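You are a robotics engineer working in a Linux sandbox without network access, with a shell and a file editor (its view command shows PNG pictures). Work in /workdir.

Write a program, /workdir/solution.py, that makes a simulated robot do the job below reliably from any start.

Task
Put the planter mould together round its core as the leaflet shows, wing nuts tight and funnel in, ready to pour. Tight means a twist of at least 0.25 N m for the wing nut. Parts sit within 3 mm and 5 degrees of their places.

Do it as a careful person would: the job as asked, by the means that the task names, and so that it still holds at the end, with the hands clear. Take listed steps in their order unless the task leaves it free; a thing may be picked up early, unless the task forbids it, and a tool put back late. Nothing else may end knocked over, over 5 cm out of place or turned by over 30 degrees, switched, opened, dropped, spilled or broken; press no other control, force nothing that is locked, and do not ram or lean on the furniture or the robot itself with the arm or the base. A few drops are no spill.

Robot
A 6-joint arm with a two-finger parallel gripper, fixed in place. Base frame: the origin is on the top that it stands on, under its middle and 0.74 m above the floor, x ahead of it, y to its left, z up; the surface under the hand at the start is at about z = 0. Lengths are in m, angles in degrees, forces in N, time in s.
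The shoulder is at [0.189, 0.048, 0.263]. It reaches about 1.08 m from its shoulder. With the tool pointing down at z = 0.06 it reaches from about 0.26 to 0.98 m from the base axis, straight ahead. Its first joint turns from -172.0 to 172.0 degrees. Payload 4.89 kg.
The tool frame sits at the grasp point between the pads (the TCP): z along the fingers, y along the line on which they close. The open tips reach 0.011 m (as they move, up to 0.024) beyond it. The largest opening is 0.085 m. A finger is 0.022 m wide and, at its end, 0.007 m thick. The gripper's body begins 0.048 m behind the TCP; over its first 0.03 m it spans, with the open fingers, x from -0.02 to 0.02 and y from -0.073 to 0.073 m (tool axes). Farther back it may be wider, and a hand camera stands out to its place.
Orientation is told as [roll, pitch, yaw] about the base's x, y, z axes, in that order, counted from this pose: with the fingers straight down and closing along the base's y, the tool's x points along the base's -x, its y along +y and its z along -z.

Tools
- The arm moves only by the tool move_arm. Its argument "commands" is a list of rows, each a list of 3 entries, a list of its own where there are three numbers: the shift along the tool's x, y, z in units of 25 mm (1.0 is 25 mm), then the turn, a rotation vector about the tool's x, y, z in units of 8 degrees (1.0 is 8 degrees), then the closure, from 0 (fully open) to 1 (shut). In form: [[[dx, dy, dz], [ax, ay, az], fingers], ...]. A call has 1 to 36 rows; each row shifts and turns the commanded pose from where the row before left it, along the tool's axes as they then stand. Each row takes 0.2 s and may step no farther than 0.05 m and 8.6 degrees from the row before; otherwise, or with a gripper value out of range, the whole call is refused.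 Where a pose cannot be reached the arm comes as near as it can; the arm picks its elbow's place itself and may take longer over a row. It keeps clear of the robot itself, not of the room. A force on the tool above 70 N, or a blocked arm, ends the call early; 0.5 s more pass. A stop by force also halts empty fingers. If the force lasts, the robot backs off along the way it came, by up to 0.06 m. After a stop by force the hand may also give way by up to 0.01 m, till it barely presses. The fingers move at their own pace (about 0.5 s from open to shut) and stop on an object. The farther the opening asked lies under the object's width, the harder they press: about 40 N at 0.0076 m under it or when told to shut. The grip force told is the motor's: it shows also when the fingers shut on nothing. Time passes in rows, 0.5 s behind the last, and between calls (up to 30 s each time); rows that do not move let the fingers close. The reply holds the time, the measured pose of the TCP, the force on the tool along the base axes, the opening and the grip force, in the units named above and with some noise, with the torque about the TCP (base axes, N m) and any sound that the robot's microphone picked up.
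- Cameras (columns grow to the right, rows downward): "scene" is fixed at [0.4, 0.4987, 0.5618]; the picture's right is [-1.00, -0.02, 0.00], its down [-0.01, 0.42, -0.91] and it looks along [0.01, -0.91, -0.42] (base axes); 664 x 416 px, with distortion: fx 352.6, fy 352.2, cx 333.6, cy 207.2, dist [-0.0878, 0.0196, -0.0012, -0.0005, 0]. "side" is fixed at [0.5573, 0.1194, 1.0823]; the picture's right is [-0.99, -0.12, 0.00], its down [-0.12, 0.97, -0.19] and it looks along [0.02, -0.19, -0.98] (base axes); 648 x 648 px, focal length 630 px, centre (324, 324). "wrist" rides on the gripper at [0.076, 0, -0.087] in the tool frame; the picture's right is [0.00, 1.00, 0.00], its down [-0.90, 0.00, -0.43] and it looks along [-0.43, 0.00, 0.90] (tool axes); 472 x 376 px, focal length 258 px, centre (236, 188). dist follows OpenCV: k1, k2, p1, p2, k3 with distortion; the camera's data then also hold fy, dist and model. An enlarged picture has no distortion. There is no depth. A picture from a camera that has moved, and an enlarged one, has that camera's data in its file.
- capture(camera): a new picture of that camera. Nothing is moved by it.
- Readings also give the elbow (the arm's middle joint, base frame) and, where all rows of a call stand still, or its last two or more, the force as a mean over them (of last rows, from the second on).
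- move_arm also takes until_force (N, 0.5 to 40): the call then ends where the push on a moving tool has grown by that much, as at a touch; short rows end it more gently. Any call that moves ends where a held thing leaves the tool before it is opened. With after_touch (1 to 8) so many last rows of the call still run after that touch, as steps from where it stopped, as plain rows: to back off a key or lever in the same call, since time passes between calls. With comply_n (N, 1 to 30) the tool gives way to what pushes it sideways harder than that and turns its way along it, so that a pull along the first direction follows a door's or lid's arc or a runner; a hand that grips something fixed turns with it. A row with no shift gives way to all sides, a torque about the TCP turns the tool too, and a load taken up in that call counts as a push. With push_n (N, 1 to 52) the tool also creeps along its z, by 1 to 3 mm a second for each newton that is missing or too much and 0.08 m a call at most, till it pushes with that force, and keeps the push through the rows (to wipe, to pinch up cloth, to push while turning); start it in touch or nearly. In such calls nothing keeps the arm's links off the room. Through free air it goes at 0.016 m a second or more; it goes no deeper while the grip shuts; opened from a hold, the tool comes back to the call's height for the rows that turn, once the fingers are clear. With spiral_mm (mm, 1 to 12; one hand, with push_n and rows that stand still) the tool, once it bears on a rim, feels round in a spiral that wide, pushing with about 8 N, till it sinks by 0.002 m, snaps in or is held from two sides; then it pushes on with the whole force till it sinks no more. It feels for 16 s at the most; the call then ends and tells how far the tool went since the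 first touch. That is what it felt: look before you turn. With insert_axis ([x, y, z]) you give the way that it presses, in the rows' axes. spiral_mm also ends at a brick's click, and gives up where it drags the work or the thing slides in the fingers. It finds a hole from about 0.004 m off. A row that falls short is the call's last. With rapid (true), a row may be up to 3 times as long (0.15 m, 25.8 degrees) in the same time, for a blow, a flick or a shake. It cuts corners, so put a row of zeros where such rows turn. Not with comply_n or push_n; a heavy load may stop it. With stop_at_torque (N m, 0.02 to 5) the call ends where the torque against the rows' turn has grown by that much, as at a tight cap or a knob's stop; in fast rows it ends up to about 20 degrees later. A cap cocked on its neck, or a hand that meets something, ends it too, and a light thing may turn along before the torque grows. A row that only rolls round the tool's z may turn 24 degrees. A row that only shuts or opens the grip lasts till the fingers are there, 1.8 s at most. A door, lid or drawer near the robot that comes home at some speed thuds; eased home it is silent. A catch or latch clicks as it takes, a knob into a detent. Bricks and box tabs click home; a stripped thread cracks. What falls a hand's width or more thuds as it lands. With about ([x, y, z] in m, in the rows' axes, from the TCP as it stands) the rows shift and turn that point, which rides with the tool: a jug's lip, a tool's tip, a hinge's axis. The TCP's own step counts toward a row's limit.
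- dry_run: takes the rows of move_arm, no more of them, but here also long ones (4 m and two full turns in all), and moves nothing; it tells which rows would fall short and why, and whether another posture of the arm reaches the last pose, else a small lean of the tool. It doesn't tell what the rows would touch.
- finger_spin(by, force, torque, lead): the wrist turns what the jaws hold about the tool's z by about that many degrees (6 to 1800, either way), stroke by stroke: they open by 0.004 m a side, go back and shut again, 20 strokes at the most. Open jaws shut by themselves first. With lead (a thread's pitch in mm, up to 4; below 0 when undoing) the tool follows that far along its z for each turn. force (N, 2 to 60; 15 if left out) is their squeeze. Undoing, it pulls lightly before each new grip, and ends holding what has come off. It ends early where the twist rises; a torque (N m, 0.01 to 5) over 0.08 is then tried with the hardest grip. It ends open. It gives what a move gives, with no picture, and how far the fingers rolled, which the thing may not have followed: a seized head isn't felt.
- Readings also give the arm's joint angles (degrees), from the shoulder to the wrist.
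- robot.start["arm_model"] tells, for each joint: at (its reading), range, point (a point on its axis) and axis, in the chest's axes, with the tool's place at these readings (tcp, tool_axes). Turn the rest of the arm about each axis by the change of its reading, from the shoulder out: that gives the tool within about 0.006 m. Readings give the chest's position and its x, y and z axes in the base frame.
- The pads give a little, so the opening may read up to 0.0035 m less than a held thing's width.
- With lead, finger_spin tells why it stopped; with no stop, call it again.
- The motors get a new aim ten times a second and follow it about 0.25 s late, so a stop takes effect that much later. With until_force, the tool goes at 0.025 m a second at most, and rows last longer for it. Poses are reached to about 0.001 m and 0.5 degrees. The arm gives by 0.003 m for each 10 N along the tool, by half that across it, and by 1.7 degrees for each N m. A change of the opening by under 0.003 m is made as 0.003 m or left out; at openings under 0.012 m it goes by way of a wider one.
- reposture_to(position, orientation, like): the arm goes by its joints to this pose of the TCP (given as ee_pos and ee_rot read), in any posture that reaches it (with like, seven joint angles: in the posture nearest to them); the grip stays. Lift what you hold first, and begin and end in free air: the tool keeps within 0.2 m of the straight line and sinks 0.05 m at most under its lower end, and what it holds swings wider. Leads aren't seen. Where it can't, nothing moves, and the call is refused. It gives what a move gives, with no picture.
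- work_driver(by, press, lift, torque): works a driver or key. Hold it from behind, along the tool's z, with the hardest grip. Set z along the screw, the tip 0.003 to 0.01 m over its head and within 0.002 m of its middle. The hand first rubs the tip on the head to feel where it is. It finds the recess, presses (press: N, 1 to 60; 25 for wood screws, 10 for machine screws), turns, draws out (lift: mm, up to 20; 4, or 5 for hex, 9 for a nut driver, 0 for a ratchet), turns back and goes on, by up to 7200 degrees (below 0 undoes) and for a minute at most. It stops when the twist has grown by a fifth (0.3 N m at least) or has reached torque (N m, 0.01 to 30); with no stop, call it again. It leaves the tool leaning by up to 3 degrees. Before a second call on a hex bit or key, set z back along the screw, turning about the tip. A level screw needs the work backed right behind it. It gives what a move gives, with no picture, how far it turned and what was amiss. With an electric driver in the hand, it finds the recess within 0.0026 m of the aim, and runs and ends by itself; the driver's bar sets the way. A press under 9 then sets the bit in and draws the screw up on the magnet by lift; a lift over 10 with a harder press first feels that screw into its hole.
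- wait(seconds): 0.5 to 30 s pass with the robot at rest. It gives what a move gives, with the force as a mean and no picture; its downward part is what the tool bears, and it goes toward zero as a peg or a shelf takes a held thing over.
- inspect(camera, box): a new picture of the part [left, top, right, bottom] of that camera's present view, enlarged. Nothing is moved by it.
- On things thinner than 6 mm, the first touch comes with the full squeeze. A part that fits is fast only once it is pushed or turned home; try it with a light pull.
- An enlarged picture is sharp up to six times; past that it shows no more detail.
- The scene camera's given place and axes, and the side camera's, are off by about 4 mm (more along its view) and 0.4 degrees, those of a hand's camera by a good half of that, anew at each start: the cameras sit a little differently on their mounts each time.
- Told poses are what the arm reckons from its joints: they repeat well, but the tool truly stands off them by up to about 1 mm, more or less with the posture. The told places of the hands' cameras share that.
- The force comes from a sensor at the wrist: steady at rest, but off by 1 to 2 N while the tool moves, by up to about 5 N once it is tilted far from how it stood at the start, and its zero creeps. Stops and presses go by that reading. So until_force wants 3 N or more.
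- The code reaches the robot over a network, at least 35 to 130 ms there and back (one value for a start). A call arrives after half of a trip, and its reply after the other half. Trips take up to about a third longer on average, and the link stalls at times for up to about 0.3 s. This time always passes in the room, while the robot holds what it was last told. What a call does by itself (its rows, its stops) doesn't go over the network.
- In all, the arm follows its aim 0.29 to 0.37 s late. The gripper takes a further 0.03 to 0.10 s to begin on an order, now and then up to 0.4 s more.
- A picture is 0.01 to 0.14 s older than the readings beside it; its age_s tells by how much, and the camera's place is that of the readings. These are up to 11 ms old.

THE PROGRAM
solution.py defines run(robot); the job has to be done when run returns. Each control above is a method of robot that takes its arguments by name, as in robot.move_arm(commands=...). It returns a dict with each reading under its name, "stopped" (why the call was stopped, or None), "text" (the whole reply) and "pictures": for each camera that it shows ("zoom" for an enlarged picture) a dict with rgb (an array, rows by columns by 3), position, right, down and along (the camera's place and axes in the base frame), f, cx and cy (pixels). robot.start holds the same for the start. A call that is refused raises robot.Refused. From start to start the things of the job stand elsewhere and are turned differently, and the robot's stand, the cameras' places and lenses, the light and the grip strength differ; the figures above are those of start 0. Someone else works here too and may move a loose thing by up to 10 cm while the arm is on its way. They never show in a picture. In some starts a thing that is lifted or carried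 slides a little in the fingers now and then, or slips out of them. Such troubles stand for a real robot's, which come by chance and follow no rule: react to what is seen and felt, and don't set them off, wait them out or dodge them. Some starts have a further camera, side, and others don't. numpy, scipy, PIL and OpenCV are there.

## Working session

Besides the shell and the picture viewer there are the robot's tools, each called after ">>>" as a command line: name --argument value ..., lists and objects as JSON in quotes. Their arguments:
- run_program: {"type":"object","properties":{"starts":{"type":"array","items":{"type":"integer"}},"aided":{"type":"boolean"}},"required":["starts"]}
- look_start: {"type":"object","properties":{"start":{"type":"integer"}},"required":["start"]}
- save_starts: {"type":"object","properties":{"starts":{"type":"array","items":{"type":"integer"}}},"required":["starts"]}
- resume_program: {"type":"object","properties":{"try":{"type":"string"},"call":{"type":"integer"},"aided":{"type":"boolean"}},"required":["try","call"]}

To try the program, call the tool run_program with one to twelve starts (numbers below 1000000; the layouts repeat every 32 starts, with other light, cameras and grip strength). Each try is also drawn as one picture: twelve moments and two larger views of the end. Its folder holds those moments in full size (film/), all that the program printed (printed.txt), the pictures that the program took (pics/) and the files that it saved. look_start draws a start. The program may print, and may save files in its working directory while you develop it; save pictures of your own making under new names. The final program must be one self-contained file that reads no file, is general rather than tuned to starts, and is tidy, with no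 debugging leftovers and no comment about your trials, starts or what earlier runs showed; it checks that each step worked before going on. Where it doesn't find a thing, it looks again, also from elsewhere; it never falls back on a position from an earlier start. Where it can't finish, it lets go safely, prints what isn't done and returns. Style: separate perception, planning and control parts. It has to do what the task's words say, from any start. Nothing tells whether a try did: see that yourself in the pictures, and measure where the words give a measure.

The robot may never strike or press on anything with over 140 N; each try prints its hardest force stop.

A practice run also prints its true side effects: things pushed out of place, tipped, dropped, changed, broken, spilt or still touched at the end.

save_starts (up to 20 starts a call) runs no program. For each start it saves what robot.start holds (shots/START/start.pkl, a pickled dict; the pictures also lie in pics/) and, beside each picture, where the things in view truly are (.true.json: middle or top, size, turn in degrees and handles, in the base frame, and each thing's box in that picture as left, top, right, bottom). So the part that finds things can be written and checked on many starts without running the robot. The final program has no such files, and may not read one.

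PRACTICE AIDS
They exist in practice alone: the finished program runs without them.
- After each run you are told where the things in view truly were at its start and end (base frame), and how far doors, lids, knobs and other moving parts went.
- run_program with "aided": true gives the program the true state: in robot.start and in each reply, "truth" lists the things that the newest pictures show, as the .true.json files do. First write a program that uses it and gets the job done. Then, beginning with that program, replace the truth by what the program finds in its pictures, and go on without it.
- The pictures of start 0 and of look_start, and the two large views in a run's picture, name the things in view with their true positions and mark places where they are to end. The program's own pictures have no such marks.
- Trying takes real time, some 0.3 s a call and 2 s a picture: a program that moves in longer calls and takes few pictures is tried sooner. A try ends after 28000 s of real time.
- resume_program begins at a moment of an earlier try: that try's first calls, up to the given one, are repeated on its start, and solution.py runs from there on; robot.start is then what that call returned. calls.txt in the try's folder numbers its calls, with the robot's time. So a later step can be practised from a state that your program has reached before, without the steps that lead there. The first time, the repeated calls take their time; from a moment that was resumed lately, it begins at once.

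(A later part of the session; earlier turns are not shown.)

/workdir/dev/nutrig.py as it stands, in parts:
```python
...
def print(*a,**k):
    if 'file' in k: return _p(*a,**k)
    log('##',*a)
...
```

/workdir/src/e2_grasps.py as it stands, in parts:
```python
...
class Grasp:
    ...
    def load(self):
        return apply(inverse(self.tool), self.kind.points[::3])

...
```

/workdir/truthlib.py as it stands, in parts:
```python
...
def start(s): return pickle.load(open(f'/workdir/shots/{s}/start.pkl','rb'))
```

```bash
cd /workdir; head -40 runs/048_start1200/log.txt | cut -c1-260; echo ....; head -30 runs/048_start1200/calls.txt | cut -c1-200
```

```text
   7     9    1 leaflet leaf@-254,419,132 y-2 r0 wall 90.0 0.522 ['o001', 'o002', 'o003']
   7     9    1 sweep 0.45 False
   8    14    1    mv 15  z408.1 off [-0.2 -0.8 -0.4  0.1 -0.3 -0.1] F [0.1 0.1 0.5] Tz 0.00 w85.1 q6 -129 STOP the arm fell short
   8    14    1    TEXT out of reach, approached as far as the arm can: row 10 (row 10: the arm would meet the robot's body; short by 0.039 m and 2.0 degrees) q [-122.  -92.   84.   -5.  103. -129.] want [200. 338. 341.]
   8    14    1 ## Looking from elsewhere: stopped on the way: the arm fell short.
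   9    18    1    mv 35  z403.8 off [ 0.  0.  0.  0. -0.  0.] F [0.8 0.4 0.4] Tz 0.00 w85.1 q6 -175 STOP the arm fell short
   9    18    1    TEXT out of reach, approached as far as the arm can: row 15 (row 15: joint 6 at its end (1 is at the shoulder); short by 0.007 m and 7.0 degrees) q [-107.  -90.   98.    1.   99. -175.] want [131. 243. 331.]
   9    18    1 ## Looking from elsewhere: stopped on the way: the arm fell short.
  10    21    1    mv 21  z377.8 off [0.8 0.2 0.3 0.  0.2 0.4] F [ 0.1  0.1 -0.1] Tz -0.01 w85.1 q6 -132 STOP the arm fell short
  10    21    1    TEXT out of reach, approached as far as the arm can: row 11 (row 11: the arm would meet the robot's body; short by 0.006 m and 6.0 degrees) q [-115.  -95.   95.   -4.  105. -132.] want [296. 302. 340.]
  10    21    1 ## Looking from elsewhere: stopped on the way: the arm fell short.
  10    21    1  see [115. 359.   0.] 0.45 False tilt 15
  11    23    2    mv 8  z378.8 off [0. 0. 0. 0. 0. 0.] F [0.1 0.4 0.4] Tz -0.01 w85.1 q6 -133 STOP the arm fell short
  11    23    2    TEXT out of reach, approached as far as the arm can: row 1 (row 1: joint 2 at its end (1 is at the shoulder); short by 0.009 m and 1.0 degrees) q [-116.  -95.   95.   -3.  105. -133.] want [286.  64. 341.]
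  11    23    2 ## Looking from elsewhere: stopped on the way: the arm fell short.
  12    24    2    mv 7  z378.8 off [-0.1 -0.3  1.   0.4 -0.  -0.2] F [0.3 0.8 0. ] Tz 0.01 w85.1 q6 -133 STOP the arm fell short
  12    24    2    TEXT out of reach, approached as far as the arm can: row 1 (row 1: joint 2 at its end (1 is at the shoulder); short by 0.013 m and 2.0 degrees) q [-116.  -95.   95.   -3.  105. -133.] want [281.  82. 340.]
  12    24    2 ## Looking from elsewhere: stopped on the way: the arm fell short.
  13    30    2  see [200.  45.   0.] 0.45 True tilt 0
  15    30    5   rec - 0.18 plat@218,178,67 y165 r0 like 0.89
  16    30    6   rec o004 0.82 coll@-23,223,18 y0 r0 like 0.91
  16    30    6   rec - 0.00 none at [-29. 170.] 
  17    30    7   rec - 0.00 foot@65,328,17 y55 r0 like 0.00
  18    30    7   rec - 0.00 none at [-56. 314.] 
  18    30    7  observed o005 eye [253. 142. 437.] lost foreign 7295 | coll@-23,223,18 y0 r0
  19    44    7    mv 36  z356.8 off [ 0.  0.  0. -0. -0.  0.] F [-0.1 -0.5 -0.3] Tz -0.01 w85.1 q6 -175 STOP the arm fell short
  19    44    7    TEXT out of reach, approached as far as the arm can: row 35 (row 35: joint 2, 6 at its end (1 is at the shoulder); short by 0.007 m and 3.0 degrees) q [-107.  -93.   70.  -24.   90. -175.] want [331. 435. 350.]
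  19    44    7 ## Looking from elsewhere: stopped on the way: the arm fell short.
  20    45    7    mv 7  z356.6 off [-1.7  1.3 -0.1 -0.3 -0.3  0. ] F [ 0.2 -0.1  0.1] Tz -0.01 w85.1 q6 -175 STOP the arm fell short
  20    45    7    TEXT out of reach, approached as far as the arm can: row 2 (row 2: joint 2, 6 at its end (1 is at the shoulder); short by 0.003 m and 4.0 degrees) q [-107.  -93.   70.  -24.   90. -175.] want [349. 434. 350.]
  20    45    7 ## Looking from elsewhere: stopped on the way: the arm fell short.
  21    47    7    mv 17  z352.5 off [ 0.7  0.   0.3  0.2 -0.2  0.3] F [-0.1  0.1  0.2] Tz 0.00 w85.1 q6 -164 STOP the arm fell short
  21    47    7    TEXT out of reach, approached as far as the arm can: row 5 (row 5: the arm would meet the robot's body; short by 0.003 m and 3.0 degrees) q [-110.  -93.   67.  -26.   93. -164.] want [413. 416. 341.]
  21    47    7 ## Looking from elsewhere: stopped on the way: the arm fell short.
  21    47    7  see [343. 469.   0.] 0.45 False tilt 3
  22    49    7    mv 26  z350.1 off [-0.8  0.9  0.3 -0.1 -0.6  0.2] F [-0.3 -0.1 -0.1] Tz -0.01 w85.1 q6 -175 STOP the arm fell short
  22    49    7    TEXT out of reach, approached as far as the arm can: row 5 (row 5: joint 2, 6 at its end (1 is at the shoulder); short by 0.003 m and 4.0 degrees) q [-110.  -93.   69.  -26.   92. -175.] want [392. 397. 337.]
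  22    49    7 ## Looking from elsewhere: stopped on the way: the arm fell short.
  23    51    7    mv 17  z350.0 off [-0.2  0.7  0.4 -0.  -0.3 -0.3] F [-0.1  0.1  0.2] Tz -0.04 w85.1 q6 -173 STOP the arm fell short
  23    51    7    TEXT out of reach, approached as far as the arm can: row 2 (row 2: the arm would meet the robot's body; short by 0.003 m and 2.0 degrees) q [-111.  -93.   68.  -27.   93. -173.] want [483. 419. 341.]
....
1 0.1 s capture
2 3.6 s move_arm
3 3.7 s capture
4 7.0 s move_arm
5 7.1 s capture
6 9.4 s move_arm
7 9.6 s capture
8 14.4 s move_arm
9 18.3 s move_arm
10 21.4 s move_arm
11 22.6 s move_arm
12 23.6 s move_arm
13 29.8 s move_arm
14 30.1 s capture
15 30.3 s inspect
16 34.0 s inspect
17 35.3 s inspect
18 35.7 s inspect
19 43.9 s move_arm
20 45.2 s move_arm
21 47.2 s move_arm
22 49.3 s move_arm
23 50.6 s move_arm
24 51.7 s move_arm
25 52.9 s move_arm
26 54.0 s move_arm
27 55.5 s move_arm
28 57.1 s move_arm
29 58.1 s move_arm
30 59.2 s move_arm
```

```bash
cd /workdir && cat src/g1_scout.py src/d_kinematics.py
```

```text
# ======================================================================================
# Control: looking for things
# ======================================================================================

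class Scout:
    """Carries the camera about to keep the world up to date."""

    def __init__(self, robot):
        self.arm, self.kinematics, self.world = Arm(robot), Kinematics(robot.start), World()
        self.eyes = Eyes(robot, self.arm)
        self.used_views, self.checked = [], []

    def space(self, but=None):
        return Space(self.kinematics, self.world.clouds(but), self.world.wall)

    def travel(self, pose, opening, load=None):
        legs = Router(self.space(), opening, load).route(self.arm.aim, pose)
        if legs is None:
            raise Mishap("no free way")
        self._go_along(legs)

    def _go_along(self, legs):
        arm = self.arm
        for leg in legs:
            stopped = arm.travel(leg)
            if stopped == arm.FELL_SHORT:
                self.kinematics.bar(arm.joints, leg[-1])
            if stopped:
                raise Mishap(f"stopped on the way: {stopped}")

    def go_to_see(self, target, distance, **wishes):
        """Brings a target into view, from farther off if need be; whether there is a way."""
        space = self.space()
        for reach in [distance, *np.arange(distance + 0.08, 0.45, 0.08)]:
            for pose in itertools.islice(viewpoints(space, self.eyes.mount, target, reach, self.arm.joints, **wishes), 3):
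                legs = Router(space, self.arm.opening).route(self.arm.aim, pose)
                if legs:
                    try:
                        self._go_along(legs)
                        return True
                    except Mishap as mishap:
                        print(f"Looking from elsewhere: {mishap}.")
        return False

    def survey(self):
        """Maps the table from high above, finds the leaflet, the plate and the parts, and calibrates the camera."""
        floor, base, space = self.world.floor, self.kinematics.base, self.space()
        azimuth, pictures = heading(self.arm.pose[:3, 3] - base), []
        waiting = [a for a in wrap(azimuth + 30.0 * np.arange(-5, 6)) if space.admits(outlook(base, a), FULL_OPENING, 0.01)]
        over_table = waiting
        while over_table:
            azimuth = min(over_table, key=lambda a: abs(a - azimuth))
            waiting.remove(azimuth)
            self.travel(outlook(base, azimuth), self.arm.opening)
            pictures.append(self.eyes.wide())
            floor.add_bare(pictures[-1])
            ahead = np.array([base + 0.5 * turn("z", a)[:3, 0] for a in waiting]).reshape(-1, 3)
            over_table = list(itertools.compress(waiting, floor.at(floor.inside(0), ahead)))
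        self.world.place_leaflet(pictures)
        floor.foreign = floor.inside(0.015) & ~floor.bare
        for picture in pictures:
            floor.foreign &= ~floor.cells_of(picture, hidden_by(picture, self.world.things()) & ~picture.hand_mask)
        self.sweep(0.45, lambda: False)
        self.find_plate()
        self.calibrate()
        self.world.place_leaflet(pictures)
        self.world.bystanders = floor.clutter()

    def calibrate(self):
        """Corrects the camera's told place by looking at the plate from several sides."""
        plate, tools, pictures = self.world.plate, [], []
        first = np.copysign(120, -self.arm.joints[5])
        for roll, distance in ((first / 2, 0.5), (first, 0.22), (0, 0.22), (-first, 0.22)):
            if self.go_to_see(plate.pose[:3, 3] + 0.04 * UP, distance, rolls=roll + np.array([-20, 0, 20])):
                tools.append(self.arm.pose)
                pictures.append(self.eyes.close(plate.points))
        plate.pose[2, 3] = 0.0
        fit = Fit([plate], pictures, leeway(4, 4, 1, 0, 0, 2), self.world.scattered,
                  lens_spread=np.r_[leeway(2.5, 2.5, 3, 0.3, 0.3, 0.3), 0.003])
        if len(pictures) < 2 or fit.score < 0.6:
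            self.world.plate_lost = True
            raise Mishap("the plate is not where it was seen")
        self.eyes.align(tools, pictures)
        self.eyes.lens += fit.lens_change
        plate.pose = fit.poses[0]

    def sweep(self, distance, done, everywhere=False, kind=None):
        """Looks at whatever is unknown on the table, or at all of it, till done() holds; also for strays of a kind."""
        floor, (normal, offset) = self.world.floor, self.world.wall
        x, y, _ = floor.cells.transpose(2, 0, 1)
        waiting = floor.near(self.kinematics.base, 1.12) & (floor.cells @ normal < offset)
        waiting &= (x > PLINTH.vertices[:, 0].max()) | (np.abs(y - PLINTH.vertices[:, 1].mean()) > 0.2)
        while not done():
            wanted = waiting & ((floor.inside(0.02) if everywhere else floor.occupied) | floor.frontier)
            target = floor.densest(wanted, 0.4 * distance, self.arm.pose[:3, 3])
            if target is None:
                return
            waiting &= ~floor.near(target, 0.2 * distance)
            if self.go_to_see(target, distance, used=self.used_views):
                picture = self.world.observe(self.eyes)
                sharp = ~widened(np.pad(picture.hand_mask[1:-1, 1:-1], 1, constant_values=True), 25)
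                waiting &= ~(floor.cells_of(picture, sharp) & floor.near(target, 0.8 * distance))
                if kind and not done():
                    self.follow_traces(kind, picture)

    def search(self, kind, done):
        """Looks ever closer and more widely for a part of a kind, till done() holds; whether it does."""
        self.sweep(0.3, done)
        for distance in (0.42, 0.3):
            self.checked = []
            if kind is not PLATE:
                self.look_round(self.world.plate.centre, kind, done)
            self.sweep(distance, done, True, None if kind is PLATE else kind)
        return done()

    def look_round(self, place, kind, done):
        """Looks at a place from several sides, till done() holds."""
        used = []
        while len(used) < 3 and not done() and self.go_to_see(place, 0.33, used=used):
            picture = self.world.observe(self.eyes)
            used.append(picture.eye)
            if not done():
                self.follow_traces(kind, picture)

    def follow_traces(self, kind, picture):
        """Looks closely at whatever has a kind's colour in a picture and is not yet known, till it finds such a part."""
        world = self.world
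        witness = Witness(picture, kind, world.things())
        for place in witness.places(world.floor.region(picture) | np.isfinite(witness.depth))[:3]:
            if all(np.linalg.norm((place - other)[:2]) > 0.04 for other in self.checked):
                self.checked.append(place)
                part = self.stray_at(kind, place)
                if part and part.grade > (0.55 if kind is NUT else 0.66):
                    world.add_stray(part)
                    return

    def stray_at(self, kind, place, but=None):
        """The part of a kind that shows best near a place from several sides, in whatever attitude; or None."""
        witnesses, known = [], self.world.things(but)
        for margin in (0.05, 0.04, 0.015, 0.015):
            if self.go_to_see(place, 0.2 + kind.radius, used=[witness.picture.eye for witness in witnesses], size=0.03):
                picture = self.eyes.close(place + kind.radius * np.vstack([np.eye(3), -np.eye(3)]), margin)
                witnesses.append(Witness(picture, kind, known))
                place = meeting_point(witnesses, place, kind.radius)
        if sum(witness.traces.any() for witness in witnesses) < 2:
            return None
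        return recognise_stray(witnesses, kind, known, place)

    def find_plate(self):
        world = self.world
        if world.plate_lost and world.plate and self.go_to_see(world.plate.centre, 0.35):
            if not world.locate_mould(self.eyes.wide(), world.newest):
                world.observe(self.eyes)
        if not self.search(PLATE, lambda: not world.plate_lost):
            raise Missing("the plate was not found")

    def find_lost(self):
        """Looks for the part that has got away, first where it was last."""
        world, kind, self.checked = self.world, self.world.lost.kind, []
        self.look_round(world.lost.centre, kind, lambda: world.accounts_for(kind))
        world.lost = None
        self.search(kind, lambda: world.accounts_for(kind))

    def find(self, kind, rank):
        """The best ranked loose part of a kind, as it shows from near by."""
        world = self.world
        for _ in range(8):
            self.find_plate()
            if not self.search(kind, lambda: world.loose_of(kind)):
                world.forget_loose()
                if not self.search(kind, lambda: world.loose_of(kind)):
                    raise Missing(f"a {kind.name} was not found")
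            part = min(world.loose_of(kind), key=rank)
            if not self.go_to_see(part.centre, 0.28, used=self.used_views, size=part.kind.radius + 0.03):
                raise Mishap(f"the {kind.name} is out of sight")
            self.used_views.append(apply(self.arm.pose, self.eyes.mount[:3, 3]))
            seen = world.examine(self.eyes, part)
            if seen is None:
                world.lost = part
                self.find_lost()
            elif not world.plate_lost:
                return seen if seen.stray or seen.grade > (0.45 if kind is NUT else 0.65) else self.second_look(seen)
        raise Mishap(f"the {kind.name} does not show clearly")

    def second_look(self, part):
        """A part that shows poorly as it would lie on the table may lean on something."""
        stray = self.stray_at(part.kind, part.centre, but=part)
        if stray is None or stray.grade < part.grade + 0.1 or np.linalg.norm(stray.centre - part.centre) > 0.04:
            return part
        self.world.loose.remove(part)
        self.world.add_stray(stray)
        return stray


# ======================================================================================
# Planning: the arm's kinematics
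# ======================================================================================

TOOL_DOWN = frame(np.diag([-1.0, 1.0, -1.0]))


class Kinematics:
    """Closed-form model of the six-joint arm in its elbow-up posture; angles in degrees.

    Barred are the postures that the arm has declined to take.
    """

    FOLDED, BERTH = 160.5, 5.0

    def __init__(self, start):
        model, used = start["arm_model"], [0, 1, 3, 4, 5, 6]
        point, axis = np.array(model["point"])[used], np.array(model["axis"])[used]
        self.limits = np.array(model["range"])[used]
        self.base = point[0] + start["chest position"]
        flat = point - np.outer(point @ axis[1], axis[1])
        self.upper, self.fore = np.linalg.norm(flat[2] - flat[1]), np.linalg.norm(flat[3] - flat[2])
        self.aside = (point[5] - point[0]) @ axis[1]
        self.link = (point[4] - point[5]) @ axis[4]
        self.tool = (model["tcp"] - point[4]) @ axis[5]
        self.barred = []

    @staticmethod
    def _plane(azimuth):
        c, s = np.cos(azimuth), np.sin(azimuth)
        return np.array([c, s, 0.0]), np.array([-s, c, 0.0])

    @staticmethod
    def swing(shoulder):
        """How far the first joint may turn either way before the arm meets the pole behind it."""
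        return (np.interp(shoulder, [21, 27, 33, 38, 43, 50, 55], [-106, -108.5, -112, -114.5, -118, -127, -148]),
                np.interp(shoulder, [-30, -14, -12, -3, 4], [60, 74, 81, 105, 121]))

    def bar(self, joints, pose):
        """Bars the posture just ahead of the given one on the way to a pose."""
        ahead = self.solve(pose, margin=-5, bend=0)
        if ahead is not None:
            self.barred.append(joints[:5] + self.BERTH * unit((ahead - joints)[:5]))

    def chain(self, q):
        """The tool pose, and the arm's links as capsules: (starts, ends, radii)."""
        q1, q2, q3, q4, q5, q6 = np.radians(q)
        ahead, left = self._plane(q1)
        elbow = self.base + self.upper * (ahead * np.sin(q2) + UP * np.cos(q2))
        wrist = elbow + self.fore * (ahead * np.sin(q2 + q3) + UP * np.cos(q2 + q3))
        pitch = q2 + q3 - q4
        out, down = ahead * np.cos(pitch) - UP * np.sin(pitch), -ahead * np.sin(pitch) - UP * np.cos(pitch)
        knuckle = wrist + self.aside * left
        centre = knuckle + self.link * out
        z = down * np.sin(q5) + left * np.cos(q5)
        x = -out * np.cos(q6) - cross(z, out) * np.sin(q6)
        pose = frame(np.stack([x, cross(z, x), z], axis=1), centre + self.tool * z)
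        links = [(self.base - 0.15 * UP, self.base, 0.07),
                 (self.base, self.base + 0.15 * left, 0.07),
                 (self.base + 0.138 * left, elbow + 0.138 * left, 0.06),
                 (elbow + 0.15 * left, elbow, 0.065),
                 (elbow, wrist, 0.05),
                 (wrist - 0.02 * left, knuckle, 0.046),
                 (knuckle - 0.025 * out, centre, 0.046),
                 (centre - 0.025 * z, centre + 0.13 * z, 0.044)]
        return pose, tuple(np.array(column) for column in zip(*links))

    def solve(self, pose, margin=3.0, bend=12.0):
        """Joint angles for a tool pose; None where it is out of reach or near a joint's end."""
        x, z = pose[:3, 0], pose[:3, 2]
        centre = pose[:3, 3] - self.tool * z - self.base
        radius = np.hypot(centre[0], centre[1])
        if radius < 1.15 * self.aside:
            return None
        q1 = np.arctan2(centre[1], centre[0]) - np.arcsin(self.aside / radius)
        ahead, left = self._plane(q1)
        if abs(z @ left) > np.cos(np.radians(16 + margin)):
            return None
        pitch = np.arctan2(-z @ ahead, -z[2])
        out = ahead * np.cos(pitch) - UP * np.sin(pitch)
        far, high = centre @ ahead - self.link * np.cos(pitch), centre[2] + self.link * np.sin(pitch)
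        cosine = (far ** 2 + high ** 2 - self.upper ** 2 - self.fore ** 2) / (2 * self.upper * self.fore)
        if not np.cos(np.radians(self.FOLDED - bend / 4)) < cosine < np.cos(np.radians(bend)):
            return None
        q3 = np.arccos(cosine)
        q2 = np.arctan2(far, high) - np.arctan2(self.fore * np.sin(q3), self.upper + self.fore * cosine)
        q = np.degrees([q1, q2, q3, q2 + q3 - pitch, np.arccos(z @ left), np.arctan2(-x @ cross(z, out), -x @ out)])
        inside = np.all(q > self.limits[:, 0] + margin) and np.all(q < self.limits[:, 1] - margin)
        return q if inside else None
```

View /workdir/runs/048_start1200/film.png

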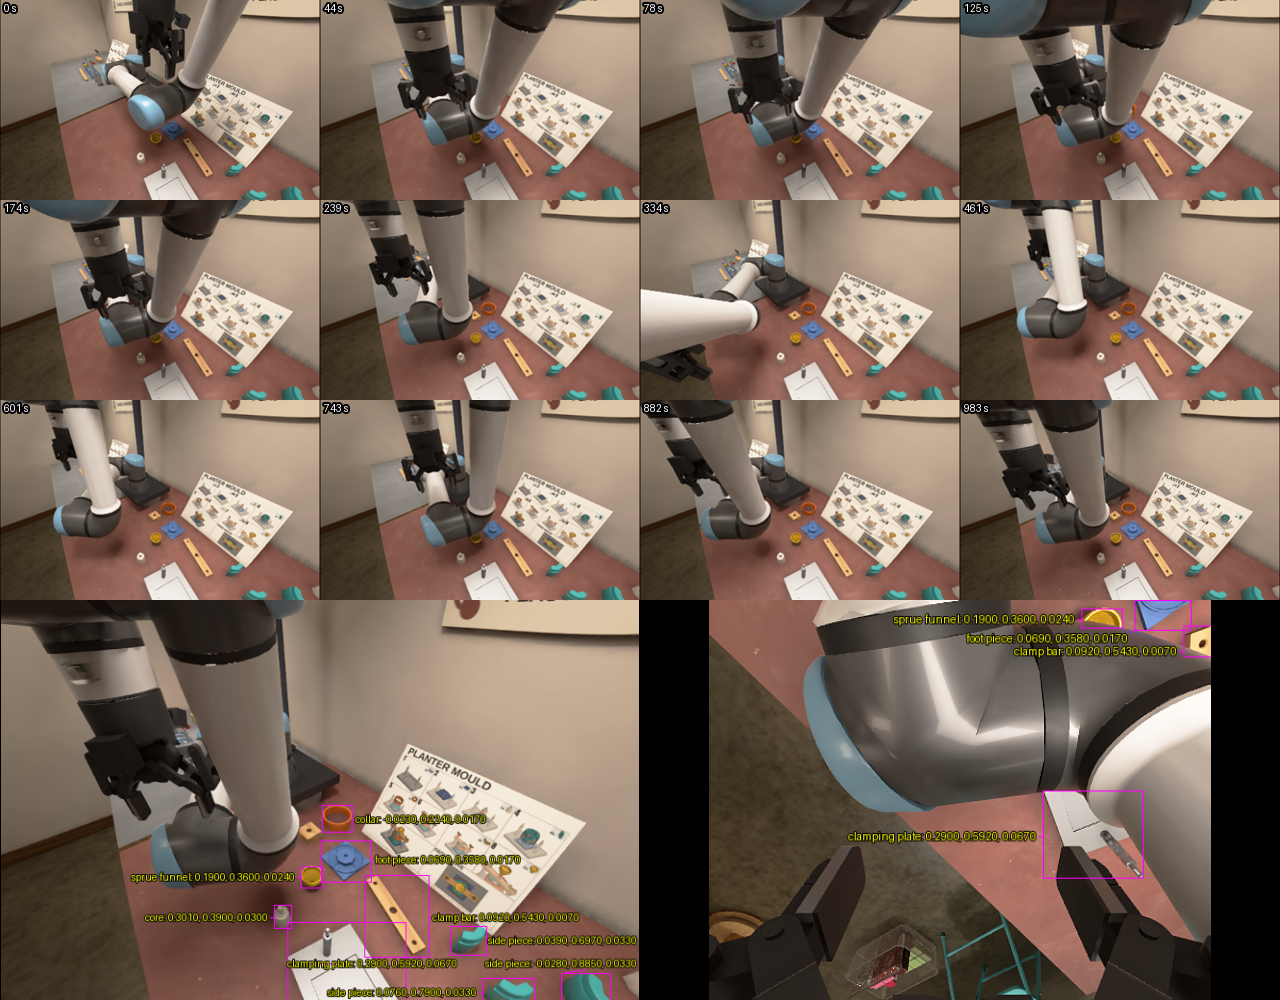

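>>> save_starts --starts '[1200,1232,1264,1296,1328,1360,1392,1424,1456,1488]'

```text
shots/1200: start.pkl, pics/000_scene.true.json, pics/000_wrist.true.json, pics/000_side.true.json
shots/1232: start.pkl, pics/000_scene.true.json, pics/000_wrist.true.json, pics/000_side.true.json
shots/1264: start.pkl, pics/000_scene.true.json, pics/000_wrist.true.json, pics/000_side.true.json
shots/1296: start.pkl, pics/000_scene.true.json, pics/000_wrist.true.json, pics/000_side.true.json
shots/1328: start.pkl, pics/000_scene.true.json, pics/000_wrist.true.json, pics/000_side.true.json
shots/1360: start.pkl, pics/000_scene.true.json, pics/000_wrist.true.json, pics/000_side.true.json
shots/1392: start.pkl, pics/000_scene.true.json, pics/000_wrist.true.json, pics/000_side.true.json
shots/1424: start.pkl, pics/000_scene.true.json, pics/000_wrist.true.json, pics/000_side.true.json
shots/1456: start.pkl, pics/000_scene.true.json, pics/000_wrist.true.json, pics/000_side.true.json
shots/1488: start.pkl, pics/000_scene.true.json, pics/000_wrist.true.json, pics/000_side.true.json
```

```bash
cd /workdir && cat src/e1_space.py | sed -n 1,185p
```

```text
# ======================================================================================
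# Planning: free space and routes
# ======================================================================================

PLINTH_POINTS = surface_points(PLINTH, 12 * MM)
PLINTH_EDGES = np.vstack([np.linspace(*ends, 100) for ends in PLINTH.vertices[PLINTH.edges[PLINTH.crease]]])
POLE, POLE_RADIUS, POLE_HEAD = np.array([-0.08, -0.17, 0.0]), 0.06, 0.815


def distance_to_links(points, starts, ends, radii):
    """The least distance between some points and some capsules."""
    along = ends - starts
    lengths = np.sum(along * along, axis=1, keepdims=True)
    ahead = along @ points.T - np.sum(along * starts, axis=1, keepdims=True)
    share = np.clip(ahead / lengths, 0, 1)
    squares = np.einsum("ij,ij->i", points, points) - 2 * starts @ points.T + share * (share * lengths - 2 * ahead)
    return np.min(np.sqrt(np.maximum(squares.min(axis=1) + np.sum(starts * starts, axis=1), 0)) - radii)


def distances_to_hand(points, opening):
    """For each box of the hand, its distance from the nearest of some points given in the tool frame."""
    low, high = hand_boxes(opening)[..., None]
    outside = np.maximum(np.abs(np.ascontiguousarray(points.T) - (low + high) / 2) - (high - low) / 2, 0)
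    return np.sqrt(np.min(np.einsum("ijk,ijk->ik", outside, outside), axis=1, initial=1.0))


class Space:
    """What stands round the arm: a cloud of points, the table top, and the wall as (normal, offset)."""

    AMPLE, ELBOW_ROOM = 0.03, np.array([20, 20, 20, 18, 18, 6]) * MM

    def __init__(self, kinematics, clouds, wall):
        self.kinematics, self.wall = kinematics, wall
        self.cloud = np.vstack([PLINTH_POINTS, PLINTH_EDGES, *clouds])
        self.tree = cKDTree(self.cloud)
        things = np.vstack(clouds + [np.array([[9.0, 0.0, 0.0]])])
        self.sparse = things[np.unique(np.floor(things / 0.015), axis=0, return_index=True)[1]]

    def room(self, joints, opening, load=None):
        """The free room round the fingers, and round the rest of the hand, the arm and a load (tool-frame points)."""
        tool, links = self.kinematics.chain(joints)
        near = self.cloud[self.tree.query_ball_point(apply(tool, np.array([0.01, 0, -0.06])), 0.125)]
        corners = apply(tool, box_corners(*hand_boxes(opening)))
        hand = np.minimum(distances_to_hand(apply(inverse(tool), near), opening), corners[..., 2].min(axis=1))
        normal, offset = self.wall
        starts, ends, radii = (column[2:] for column in links)
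        rest = [self.AMPLE, hand[2:].min(), offset - (corners @ normal).max(),
                distance_to_links(self.sparse, starts, ends, radii + self.ELBOW_ROOM),
                distance_to_links(PLINTH_POINTS, starts, ends, radii + 0.003),
                distance_to_links(POLE[None], starts[1:3] * (1, 1, 0), ends[1:3] * (1, 1, 0), np.array([0.095, 0.09])),
                np.min(np.minimum(starts[:, 2], ends[:, 2]) - radii) - 0.01,
                np.min(offset - np.maximum(starts @ normal, ends @ normal) - radii) - 0.01,
                distance_to_links(corners.reshape(-1, 3), *(column[:5] for column in links)) - 0.005,
                distance_to_links(np.array([starts[-1], ends[-1]]), *(column[:4] for column in links)) - 0.055]
        low, high = self.kinematics.swing(joints[1])
        outer = np.vstack([corners.reshape(-1, 3), ends[-3:]])
        rest += [(1 + min(joints[0] - low, high - joints[0])) * 5 * MM,
                 max(POLE_HEAD - ends[2, 2], (joints[0] + 90) * 5 * MM),
                 *((np.linalg.norm(joints[:5] - posture) - Kinematics.BERTH) * 5 * MM for posture in self.kinematics.barred),
                 np.linalg.norm((outer - POLE)[:, :2], axis=1).min() - POLE_RADIUS]
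        if load is not None:
            points = apply(tool, load)
            rest += [self.tree.query(points, distance_upper_bound=self.AMPLE)[0].min(), points[:, 2].min()]
        return min(hand[:2].min(), self.AMPLE), min(rest)

    def admits(self, pose, opening, margin):
        joints = self.kinematics.solve(pose)
        return joints is not None and min(self.room(joints, opening)) > margin


class Router:
    """Finds a short free way for the hand, and what it carries, through poses above the way's two ends."""

    LEVELS, CRUISE = (0.0, 0.03, 0.06, 0.09, 0.13, 0.18, 0.25, 0.35), 0.08

    def __init__(self, space, opening, load=None):
        self.space, self.kinematics, self.opening, self.load = space, space.kinematics, opening, load
        self.outline = np.vstack([*box_corners(*hand_boxes(opening)), *([] if load is None else [load])])

    def route(self, start, end):
        """The way's legs, each a list of poses, one a row; None if there is no way."""
        nodes = [self.kinematics.solve(pose, margin=0, bend=0) for pose in (start, end)]
        if nodes[0] is None or nodes[1] is None:
            return None
        self.ends = [(pose[:3, 3], self._room(joints)) for pose, joints in zip((start, end), nodes)]
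        off_pole = [np.r_[joints[0] - np.copysign(angle, joints[0]), joints[1:]] for joints in nodes for angle in (8, 16, 28)]
        nodes = np.array(nodes + off_pole + [joints for pose in (start, end) for joints in self._above(pose)])
        poses = np.array([self.kinematics.chain(joints)[0] for joints in nodes])
        steps = poses[:, None, :3, 3] - poses[:, :3, 3]
        lengths = np.linalg.norm(steps, axis=2) / 0.046 + np.linalg.norm(nodes[:, None] - nodes, axis=2) / 25 + 4
        high = np.array([apply(pose, self.outline)[:, 2].min() >= self.CRUISE for pose in poses])
        steep = np.linalg.norm(steps[..., :2], axis=2) < 0.03 + np.abs(steps[..., 2])
        lengths *= steep | (high & high[:, None])
        ways = itertools.chain((self._shortest(nodes, lengths.copy(), margin) for margin in (0.018, 0.008, 0.003)),
                               (self._explore(nodes, margin) for margin in (0.01, 0.003)))
        way = next(filter(None, ways), None)
        return way and [self._rows(a, b) for a, b in zip(way, way[1:])]

    def _above(self, pose):
        """Joint angles for the pose raised, set upright, and drawn toward the middle of the arm's reach."""
        upright = swung(pose, pose[:3, 2], -UP)
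        out = (pose[:3, 3] - self.kinematics.base) * (1, 1, 0)
        for level, share, turned in itertools.product(self.LEVELS, (0, 0.15, 0.4, 1), (pose, upright)):
            joints = self.kinematics.solve(shift(*(share * (unit(out) * 0.5 - out) + level * UP)) @ turned, 1.0, 8.0)
            if joints is not None and (turned is pose or gap(pose, upright)[1] > 3):
                low, high = self.kinematics.swing(joints[1])
                yield np.r_[np.clip(joints[0], low + 6, high - 6), joints[1:]]

    def _shortest(self, nodes, lengths, margin):
        """Takes the shortest way and checks it, striking out what is blocked and shunning its like, till one is free."""
        free = set()
        for _ in range(150):
            before, way = dijkstra(lengths, indices=1, return_predecessors=True)[1], [0]
            while before[way[-1]] >= 0:
                way.append(before[way[-1]])
            if way[-1] != 1:
                return None
            for a, b in [(a, a) for a in way[1:-1]] + list(zip(way, way[1:])):
                if (a, b) not in free and not self._leg_is_free(nodes[a], nodes[b], margin):
                    lengths[[a, b]] *= 1.0 + 0.2 * (np.array([[a], [b]]) > 1) if a != b else 0
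                    lengths[a, b] = lengths[b, a] = 0
                    lengths[:, [a, b]] = lengths[[a, b]].T
                    break
                free.add((a, b))
            else:
                return list(nodes[way])
        return None

    def _explore(self, nodes, margin):
        """Grows trees of free legs from the way's two ends, toward random postures, till they meet."""
        random, trees = np.random.default_rng(0), ([[nodes[0]]], [[nodes[1]]])
        for side in (0, 1) * 200:
            aim = np.clip(random.choice(nodes) + random.normal(0, 12, 6), nodes.min(axis=0), nodes.max(axis=0))
            branch = min(trees[side], key=lambda way: self._length(way[-1], aim))
            tip = branch[-1] + (aim - branch[-1]) * min(1.0, 12 / self._length(branch[-1], aim))
            if self._leg_is_free(branch[-1], tip, margin):
                trees[side].append(branch + [tip])
                facing = min(trees[1 - side], key=lambda way: self._length(way[-1], tip))
                if self._leg_is_free(tip, facing[-1], margin):
                    return self._shortened((branch + [tip] + facing[::-1])[::-1 if side else 1], margin)
        return None

    def _shortened(self, way, margin):
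        if len(way) < 3:
            return way
        ahead = next((k for k in range(len(way) - 1, 1, -1) if self._leg_is_free(way[0], way[k], margin)), 1)
        return way[:1] + self._shortened(way[ahead:], margin)

    @staticmethod
    def _length(a, b):
        """Roughly how many centimetres the hand goes between two postures."""
        return np.abs(b - a) @ (0.8, 0.8, 0.6, 0.4, 0.3, 0.12) + 1e-9

    def _room(self, joints):
        return min(self.space.room(joints, self.opening, self.load))

    def _leg_is_free(self, a, b, margin):
        """Near the way's ends less room is asked: about what there is at the end, and more with the distance from it."""
        count, growth = 1 + int(self._length(a, b)), min(0.25, 25 * margin)
        for k in sorted(range(1, count + 1), key=lambda k: -(k & -k)):
            joints = a + (b - a) * k / count
            place = self.kinematics.chain(joints)[0][:3, 3]
            near_ends = [room - 0.3 * abs(room) - 0.5 * MM + growth * np.linalg.norm((place - at) * (1, 1, 0.1))
                         for at, room in self.ends]
            if self._room(joints) < min(margin, *near_ends):
                return False
        return True

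    def _rows(self, a, b):
        count = 1
        while True:
            shares = np.arange(count + 1) / count
            shares -= 0.08 * np.sin(2 * np.pi * shares)
            poses = [self.kinematics.chain(a + (b - a) * share)[0] for share in shares]
            excess = max(np.max(np.divide(gap(p, q), (0.046, 8.0))) for p, q in zip(poses, poses[1:]))
            if excess <= 1:
                return poses[1:]
            count = max(count + 1, int(count * excess))
```

```bash
cd /workdir && python3 - <<'EOF'
import pickle,glob,numpy as np
rows=[]
for f in glob.glob('shots/*/start.pkl'):
    n=int(f.split('/')[1]); s=pickle.load(open(f,'rb'))
    rows.append((n%32,n,np.round(s['joint angles']).astype(int).tolist(),np.round(s['ee_pos'],2).tolist(),np.round(s['ee_rot']).astype(int).tolist(),np.round(s['elbow'],2).tolist()))
print(len(rows))
seen=set()
for r in sorted(rows):
    if r[0]==16 or r[0] not in seen: print(*r)
    seen.add(r[0])
print(s['arm_model']['range'])
EOF
```

```text
81
0 0 [-70, -7, 0, 114, 107, 90, -70] [0.33, -0.35, 0.33] [0, 0, 0] [0.05, 0.05, 0.69]
1 1 [-40, 1, 0, 108, 110, 90, -40] [0.51, -0.21, 0.32] [0, 0, 0] [0.07, 0.0, 0.69]
2 2 [-60, 6, 0, 98, 104, 90, -60] [0.44, -0.39, 0.35] [0, 0, 0] [0.09, -0.04, 0.69]
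3 3 [-55, 14, 0, 97, 111, 90, -55] [0.5, -0.39, 0.29] [0, 0, 0] [0.13, -0.08, 0.68]
4 4 [-79, 2, 0, 102, 104, 90, -79] [0.29, -0.46, 0.35] [0, 0, 0] [0.07, -0.01, 0.69]
5 5 [-97, -8, 0, 111, 103, 90, -97] [0.14, -0.44, 0.35] [0, 0, 0] [0.07, 0.05, 0.68]
6 6 [-70, 14, 0, 96, 110, 90, -70] [0.38, -0.49, 0.3] [0, 0, 0] [0.1, -0.1, 0.68]
7 7 [-103, -10, 0, 118, 109, 90, -103] [0.1, -0.42, 0.32] [0, 0, 0] [0.08, 0.07, 0.68]
8 8 [-39, -11, 0, 114, 102, 90, -39] [0.45, -0.15, 0.35] [0, 0, 0] [-0.0, 0.06, 0.68]
9 9 [-34, 1, 0, 113, 114, 90, -34] [0.52, -0.15, 0.29] [0, 0, 0] [0.07, 0.0, 0.69]
10 10 [-84, 2, 0, 115, 117, 90, -84] [0.24, -0.45, 0.27] [0, 0, 0] [0.07, -0.01, 0.69]
11 11 [-45, 8, 0, 101, 109, 90, -45] [0.53, -0.28, 0.32] [0, 0, 0] [0.1, -0.04, 0.68]
12 12 [-60, -17, 0, 118, 101, 90, -60] [0.36, -0.25, 0.35] [0, 0, 0] [0.0, 0.11, 0.67]
13 13 [-48, 1, 0, 115, 116, 90, -48] [0.47, -0.25, 0.27] [0, 0, 0] [0.07, -0.0, 0.69]
14 14 [-7, 5, 0, 102, 108, 90, -7] [0.58, 0.07, 0.33] [0, 0, 0] [0.1, 0.0, 0.69]
15 15 [-65, -4, 0, 107, 103, 90, -65] [0.37, -0.36, 0.36] [0, 0, 0] [0.06, 0.03, 0.69]
16 16 [19, 18, 0, 84, 102, 90, 19] [0.59, 0.33, 0.35] [0, 0, 0] [0.18, 0.05, 0.67]
16 80 [19, 18, 0, 84, 102, 90, 19] [0.59, 0.33, 0.35] [0, 0, 0] [0.18, 0.05, 0.67]
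16 112 [19, 18, 0, 84, 102, 90, 19] [0.59, 0.33, 0.35] [0, 0, 0] [0.18, 0.05, 0.67]
16 144 [78, -2, 0, 110, 108, 90, 78] [0.02, 0.47, 0.32] [0, 0, 0] [0.05, -0.01, 0.69]
16 176 [90, 13, 0, 100, 113, 90, 90] [-0.07, 0.56, 0.28] [0, 0, 0] [0.05, 0.09, 0.68]
16 1200 [-94, -85, 0, 69, -16, 90, -94] [0.22, 0.42, 0.44] [0, 0, 0] [0.09, 0.42, 0.3]
16 1232 [26, 3, 0, 103, 106, 90, 26] [0.44, 0.34, 0.34] [0, 0, 0] [0.07, 0.02, 0.69]
16 1264 [23, 2, 0, 102, 105, 90, 23] [0.46, 0.32, 0.35] [0, 0, 0] [0.07, 0.01, 0.69]
16 1296 [97, 0, 0, 118, 118, 90, 97] [-0.13, 0.43, 0.26] [0, 0, 0] [0.05, 0.0, 0.69]
16 1328 [19, 18, 0, 84, 102, 90, 19] [0.59, 0.33, 0.34] [0, 0, 0] [0.18, 0.05, 0.67]
16 1360 [66, -10, 0, 113, 103, 90, 66] [0.1, 0.43, 0.35] [0, 0, 0] [0.02, -0.06, 0.68]
16 1392 [103, 2, 0, 110, 112, 90, 103] [-0.18, 0.44, 0.3] [0, 0, 0] [0.05, 0.02, 0.69]
16 1424 [102, 14, 0, 76, 270, -90, -78] [-0.15, 0.36, 0.44] [0, 0, 0] [0.03, 0.1, 0.68]
16 1456 [27, 4, 0, 100, 104, 90, 27] [0.45, 0.35, 0.35] [0, 0, 0] [0.08, 0.02, 0.69]
16 1488 [39, 5, 0, 86, 271, -90, -141] [0.23, 0.31, 0.44] [0, 0, 0] [0.08, 0.03, 0.69]
17 17 [-10, -1, 0, 107, 106, 90, -10] [0.55, 0.05, 0.34] [0, 0, 0] [0.05, 0.01, 0.69]
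18 18 [-84, 4, 0, 100, 104, 90, -84] [0.25, -0.49, 0.35] [0, 0, 0] [0.07, -0.03, 0.69]
19 19 [-33, -3, 0, 124, 120, 90, -33] [0.48, -0.11, 0.25] [0, 0, 0] [0.04, 0.02, 0.69]
20 20 [-8, 8, 0, 96, 104, 90, -8] [0.61, 0.06, 0.35] [0, 0, 0] [0.12, -0.0, 0.68]
21 21 [-21, 4, 0, 102, 106, 90, -21] [0.58, -0.06, 0.34] [0, 0, 0] [0.09, -0.0, 0.69]
22 22 [6, 10, 0, 109, 119, 90, 6] [0.56, 0.19, 0.25] [0, 0, 0] [0.14, 0.01, 0.68]
23 23 [-59, 3, 0, 107, 110, 90, -59] [0.43, -0.35, 0.32] [0, 0, 0] [0.08, -0.01, 0.69]
24 24 [3, -4, 0, 111, 107, 90, 3] [0.5, 0.16, 0.33] [0, 0, 0] [0.03, 0.01, 0.69]
25 25 [-105, 21, 0, 87, 108, 90, -105] [0.03, -0.64, 0.3] [0, 0, 0] [0.03, -0.15, 0.66]
26 26 [-99, 4, 0, 108, 113, 90, -99] [0.11, -0.51, 0.29] [0, 0, 0] [0.06, -0.03, 0.69]
27 27 [-4, 15, 0, 100, 115, 90, -4] [0.63, 0.1, 0.26] [0, 0, 0] [0.17, -0.0, 0.67]
28 28 [51, -1, 0, 109, 108, 90, 51] [0.25, 0.45, 0.32] [0, 0, 0] [0.05, 0.0, 0.69]
29 29 [-41, -10, 0, 121, 111, 90, -41] [0.45, -0.16, 0.3] [0, 0, 0] [0.01, 0.05, 0.68]
30 30 [-94, 10, 0, 100, 110, 90, -94] [0.16, -0.55, 0.3] [0, 0, 0] [0.06, -0.08, 0.68]
31 31 [-9, 6, 0, 108, 113, 90, -9] [0.58, 0.06, 0.29] [0, 0, 0] [0.1, 0.0, 0.69]
[[-170.0, 170.0], [-95.0, 112.0], [0.0, 0.0], [2.0, 164.0], [-66.0, 273.0], [-170.0, 170.0], [-175.0, 175.0]]
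```

>>> save_starts --starts '[2012,2044,2076,2108,2140,2172,2204,2236,2268,2300,2000,2032,2064,2096,2128,2160,2192,2224,2256,2288]'

```text
shots/2012: start.pkl, pics/000_scene.true.json, pics/000_wrist.true.json, pics/000_side.true.json
shots/2044: start.pkl, pics/000_scene.true.json, pics/000_wrist.true.json, pics/000_side.true.json
shots/2076: start.pkl, pics/000_scene.true.json, pics/000_wrist.true.json, pics/000_side.true.json
shots/2108: start.pkl, pics/000_scene.true.json, pics/000_wrist.true.json, pics/000_side.true.json
shots/2140: start.pkl, pics/000_scene.true.json, pics/000_wrist.true.json, pics/000_side.true.json
shots/2172: start.pkl, pics/000_scene.true.json, pics/000_wrist.true.json, pics/000_side.true.json
shots/2204: start.pkl, pics/000_scene.true.json, pics/000_wrist.true.json, pics/000_side.true.json
shots/2236: start.pkl, pics/000_scene.true.json, pics/000_wrist.true.json, pics/000_side.true.json
shots/2268: start.pkl, pics/000_scene.true.json, pics/000_wrist.true.json, pics/000_side.true.json
shots/2300: start.pkl, pics/000_scene.true.json, pics/000_wrist.true.json, pics/000_side.true.json
shots/2000: start.pkl, pics/000_scene.true.json, pics/000_wrist.true.json, pics/000_side.true.json
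shots/2032: start.pkl, pics/000_scene.true.json, pics/000_wrist.true.json, pics/000_side.true.json
shots/2064: start.pkl, pics/000_scene.true.json, pics/000_wrist.true.json, pics/000_side.true.json
shots/2096: start.pkl, pics/000_scene.true.json, pics/000_wrist.true.json, pics/000_side.true.json
shots/2128: start.pkl, pics/000_scene.true.json, pics/000_wrist.true.json, pics/000_side.true.json
shots/2160: start.pkl, pics/000_scene.true.json, pics/000_wrist.true.json, pics/000_side.true.json
shots/2192: start.pkl, pics/000_scene.true.json, pics/000_wrist.true.json, pics/000_side.true.json
shots/2224: start.pkl, pics/000_scene.true.json, pics/000_wrist.true.json, pics/000_side.true.json
shots/2256: start.pkl, pics/000_scene.true.json, pics/000_wrist.true.json, pics/000_side.true.json
shots/2288: start.pkl, pics/000_scene.true.json, pics/000_wrist.true.json, pics/000_side.true.json
```

>>> save_starts --starts '[3008,3009,3010,3011,3012,3013,3014,3015,3016,3017,3018,3019,3020,3021,3022,3023,3025,3026,3027,3028]'

```text
shots/3008: start.pkl, pics/000_scene.true.json, pics/000_wrist.true.json, pics/000_side.true.json
shots/3009: start.pkl, pics/000_scene.true.json, pics/000_wrist.true.json, pics/000_side.true.json
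shots/3010: start.pkl, pics/000_scene.true.json, pics/000_wrist.true.json, pics/000_side.true.json
shots/3011: start.pkl, pics/000_scene.true.json, pics/000_wrist.true.json, pics/000_side.true.json
shots/3012: start.pkl, pics/000_scene.true.json, pics/000_wrist.true.json, pics/000_side.true.json
shots/3013: start.pkl, pics/000_scene.true.json, pics/000_wrist.true.json, pics/000_side.true.json
shots/3014: start.pkl, pics/000_scene.true.json, pics/000_wrist.true.json, pics/000_side.true.json
shots/3015: start.pkl, pics/000_scene.true.json, pics/000_wrist.true.json, pics/000_side.true.json
shots/3016: start.pkl, pics/000_scene.true.json, pics/000_wrist.true.json, pics/000_side.true.json
shots/3017: start.pkl, pics/000_scene.true.json, pics/000_wrist.true.json, pics/000_side.true.json
shots/3018: start.pkl, pics/000_scene.true.json, pics/000_wrist.true.json, pics/000_side.true.json
shots/3019: start.pkl, pics/000_scene.true.json, pics/000_wrist.true.json, pics/000_side.true.json
shots/3020: start.pkl, pics/000_scene.true.json, pics/000_wrist.true.json, pics/000_side.true.json
shots/3021: start.pkl, pics/000_scene.true.json, pics/000_wrist.true.json, pics/000_side.true.json
shots/3022: start.pkl, pics/000_scene.true.json, pics/000_wrist.true.json, pics/000_side.true.json
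shots/3023: start.pkl, pics/000_scene.true.json, pics/000_wrist.true.json, pics/000_side.true.json
shots/3025: start.pkl, pics/000_scene.true.json, pics/000_wrist.true.json, pics/000_side.true.json
shots/3026: start.pkl, pics/000_scene.true.json, pics/000_wrist.true.json, pics/000_side.true.json
shots/3027: start.pkl, pics/000_scene.true.json, pics/000_wrist.true.json, pics/000_side.true.json
shots/3028: start.pkl, pics/000_scene.true.json, pics/000_wrist.true.json, pics/000_side.true.json
```

>>> save_starts --starts '[3029,3030,3031,3032,3033,3034,3035,3037,3038,3039,3024,3036,3056,3068,3088,3100,3120,3132,3152,3164]'

```text
shots/3029: start.pkl, pics/000_scene.true.json, pics/000_wrist.true.json, pics/000_side.true.json
shots/3030: start.pkl, pics/000_scene.true.json, pics/000_wrist.true.json, pics/000_side.true.json
shots/3031: start.pkl, pics/000_scene.true.json, pics/000_wrist.true.json, pics/000_side.true.json
shots/3032: start.pkl, pics/000_scene.true.json, pics/000_wrist.true.json, pics/000_side.true.json
shots/3033: start.pkl, pics/000_scene.true.json, pics/000_wrist.true.json, pics/000_side.true.json
shots/3034: start.pkl, pics/000_scene.true.json, pics/000_wrist.true.json, pics/000_side.true.json
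shots/3035: start.pkl, pics/000_scene.true.json, pics/000_wrist.true.json, pics/000_side.true.json
shots/3037: start.pkl, pics/000_scene.true.json, pics/000_wrist.true.json, pics/000_side.true.json
shots/3038: start.pkl, pics/000_scene.true.json, pics/000_wrist.true.json, pics/000_side.true.json
shots/3039: start.pkl, pics/000_scene.true.json, pics/000_wrist.true.json, pics/000_side.true.json
shots/3024: start.pkl, pics/000_scene.true.json, pics/000_wrist.true.json, pics/000_side.true.json
shots/3036: start.pkl, pics/000_scene.true.json, pics/000_wrist.true.json, pics/000_side.true.json
shots/3056: start.pkl, pics/000_scene.true.json, pics/000_wrist.true.json, pics/000_side.true.json
shots/3068: start.pkl, pics/000_scene.true.json, pics/000_wrist.true.json, pics/000_side.true.json
shots/3088: start.pkl, pics/000_scene.true.json, pics/000_wrist.true.json, pics/000_side.true.json
shots/3100: start.pkl, pics/000_scene.true.json, pics/000_wrist.true.json, pics/000_side.true.json
shots/3120: start.pkl, pics/000_scene.true.json, pics/000_wrist.true.json, pics/000_side.true.json
shots/3132: start.pkl, pics/000_scene.true.json, pics/000_wrist.true.json, pics/000_side.true.json
shots/3152: start.pkl, pics/000_scene.true.json, pics/000_wrist.true.json, pics/000_side.true.json
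shots/3164: start.pkl, pics/000_scene.true.json, pics/000_wrist.true.json, pics/000_side.true.json
```

```bash
cd /workdir && cat > t_postures.py <<'EOF'
import pickle,glob,numpy as np
rows=[]
for f in glob.glob('shots/*/start.pkl'):
    n=int(f.split('/')[1]); s=pickle.load(open(f,'rb')); q=np.array(s['joint angles'])
    rows.append((n%32,n,np.round(q).astype(int).tolist(),np.round(s['ee_pos'],2).tolist(),np.round(s['ee_rot']).astype(int).tolist(),np.round(s['elbow'],2).tolist()))
print(len(rows), 'layout 16:',sum(r[0]==16 for r in rows),'layout 28:',sum(r[0]==28 for r in rows))
for r in sorted(rows):
    q=r[2]
    if abs(q[5]-90)>3 or q[1]<-30 or not 90<q[4]<135 or abs(q[0])>108 or r[4]!=[0,0,0] or q[1]>25: print(*r)
EOF
python3 t_postures.py; grep -l "fell short" runs/0[2-4]*/printed.txt 2>/dev/null | tr '\n' ' '
```

```text
141 layout 16: 30 layout 28: 16
2 130 [-111, 14, 0, 92, 106, 90, -111] [-0.02, -0.59, 0.32] [0, 0, 0] [0.03, -0.1, 0.68]
4 3012 [-116, 42, 0, 47, 89, 90, -116] [-0.16, -0.76, 0.34] [0, 0, 0] [-0.06, -0.26, 0.58]
5 37 [-115, 8, 0, 82, 91, 90, -115] [-0.05, -0.56, 0.44] [0, 0, 0] [0.04, -0.06, 0.68]
6 38 [-119, 45, 0, 59, 104, 90, -119] [-0.2, -0.75, 0.23] [0, 0, 0] [-0.08, -0.27, 0.56]
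6 102 [-121, 46, 0, 58, 104, 90, -121] [-0.22, -0.74, 0.23] [0, 0, 0] [-0.09, -0.26, 0.56]
6 134 [-111, 12, 0, 101, 112, 90, -111] [-0.02, -0.56, 0.29] [0, 0, 0] [0.04, -0.08, 0.68]
6 166 [-115, 43, 0, 56, 99, 90, -116] [-0.15, -0.76, 0.27] [0, 0, 0] [-0.06, -0.27, 0.57]
6 230 [-112, 42, 0, 50, 91, 90, -112] [-0.11, -0.77, 0.33] [0, 0, 0] [-0.04, -0.26, 0.58]
7 135 [-115, 42, 0, 48, 91, 90, -115] [-0.15, -0.76, 0.33] [0, 0, 0] [-0.06, -0.26, 0.58]
16 1200 [-94, -85, 0, 69, -16, 90, -94] [0.22, 0.42, 0.44] [0, 0, 0] [0.09, 0.42, 0.3]
16 1424 [102, 14, 0, 76, 270, -90, -78] [-0.15, 0.36, 0.44] [0, 0, 0] [0.03, 0.1, 0.68]
16 1488 [39, 5, 0, 86, 271, -90, -141] [0.23, 0.31, 0.44] [0, 0, 0] [0.08, 0.03, 0.69]
16 2000 [103, 14, 0, 76, 270, -90, -76] [-0.16, 0.35, 0.44] [0, 0, 0] [0.03, 0.1, 0.68]
16 2064 [-111, -90, 0, 46, -44, 90, -111] [0.39, 0.51, 0.3] [0, 0, 0] [0.21, 0.4, 0.26]
16 2096 [44, 46, 0, 45, 271, -90, -136] [0.39, 0.51, 0.31] [0, 0, 0] [0.27, 0.22, 0.56]
16 3088 [89, 27, 0, 90, 116, 90, 89] [-0.06, 0.64, 0.23] [0, 0, 0] [0.06, 0.19, 0.64]
18 3026 [-114, 42, 0, 47, 89, 90, -114] [-0.14, -0.76, 0.34] [0, 0, 0] [-0.05, -0.26, 0.58]
26 3034 [-118, 44, 0, 56, 100, 90, -118] [-0.18, -0.75, 0.25] [0, 0, 0] [-0.07, -0.26, 0.57]
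runs/026_start1036/printed.txt runs/048_start1200/printed.txt 
```

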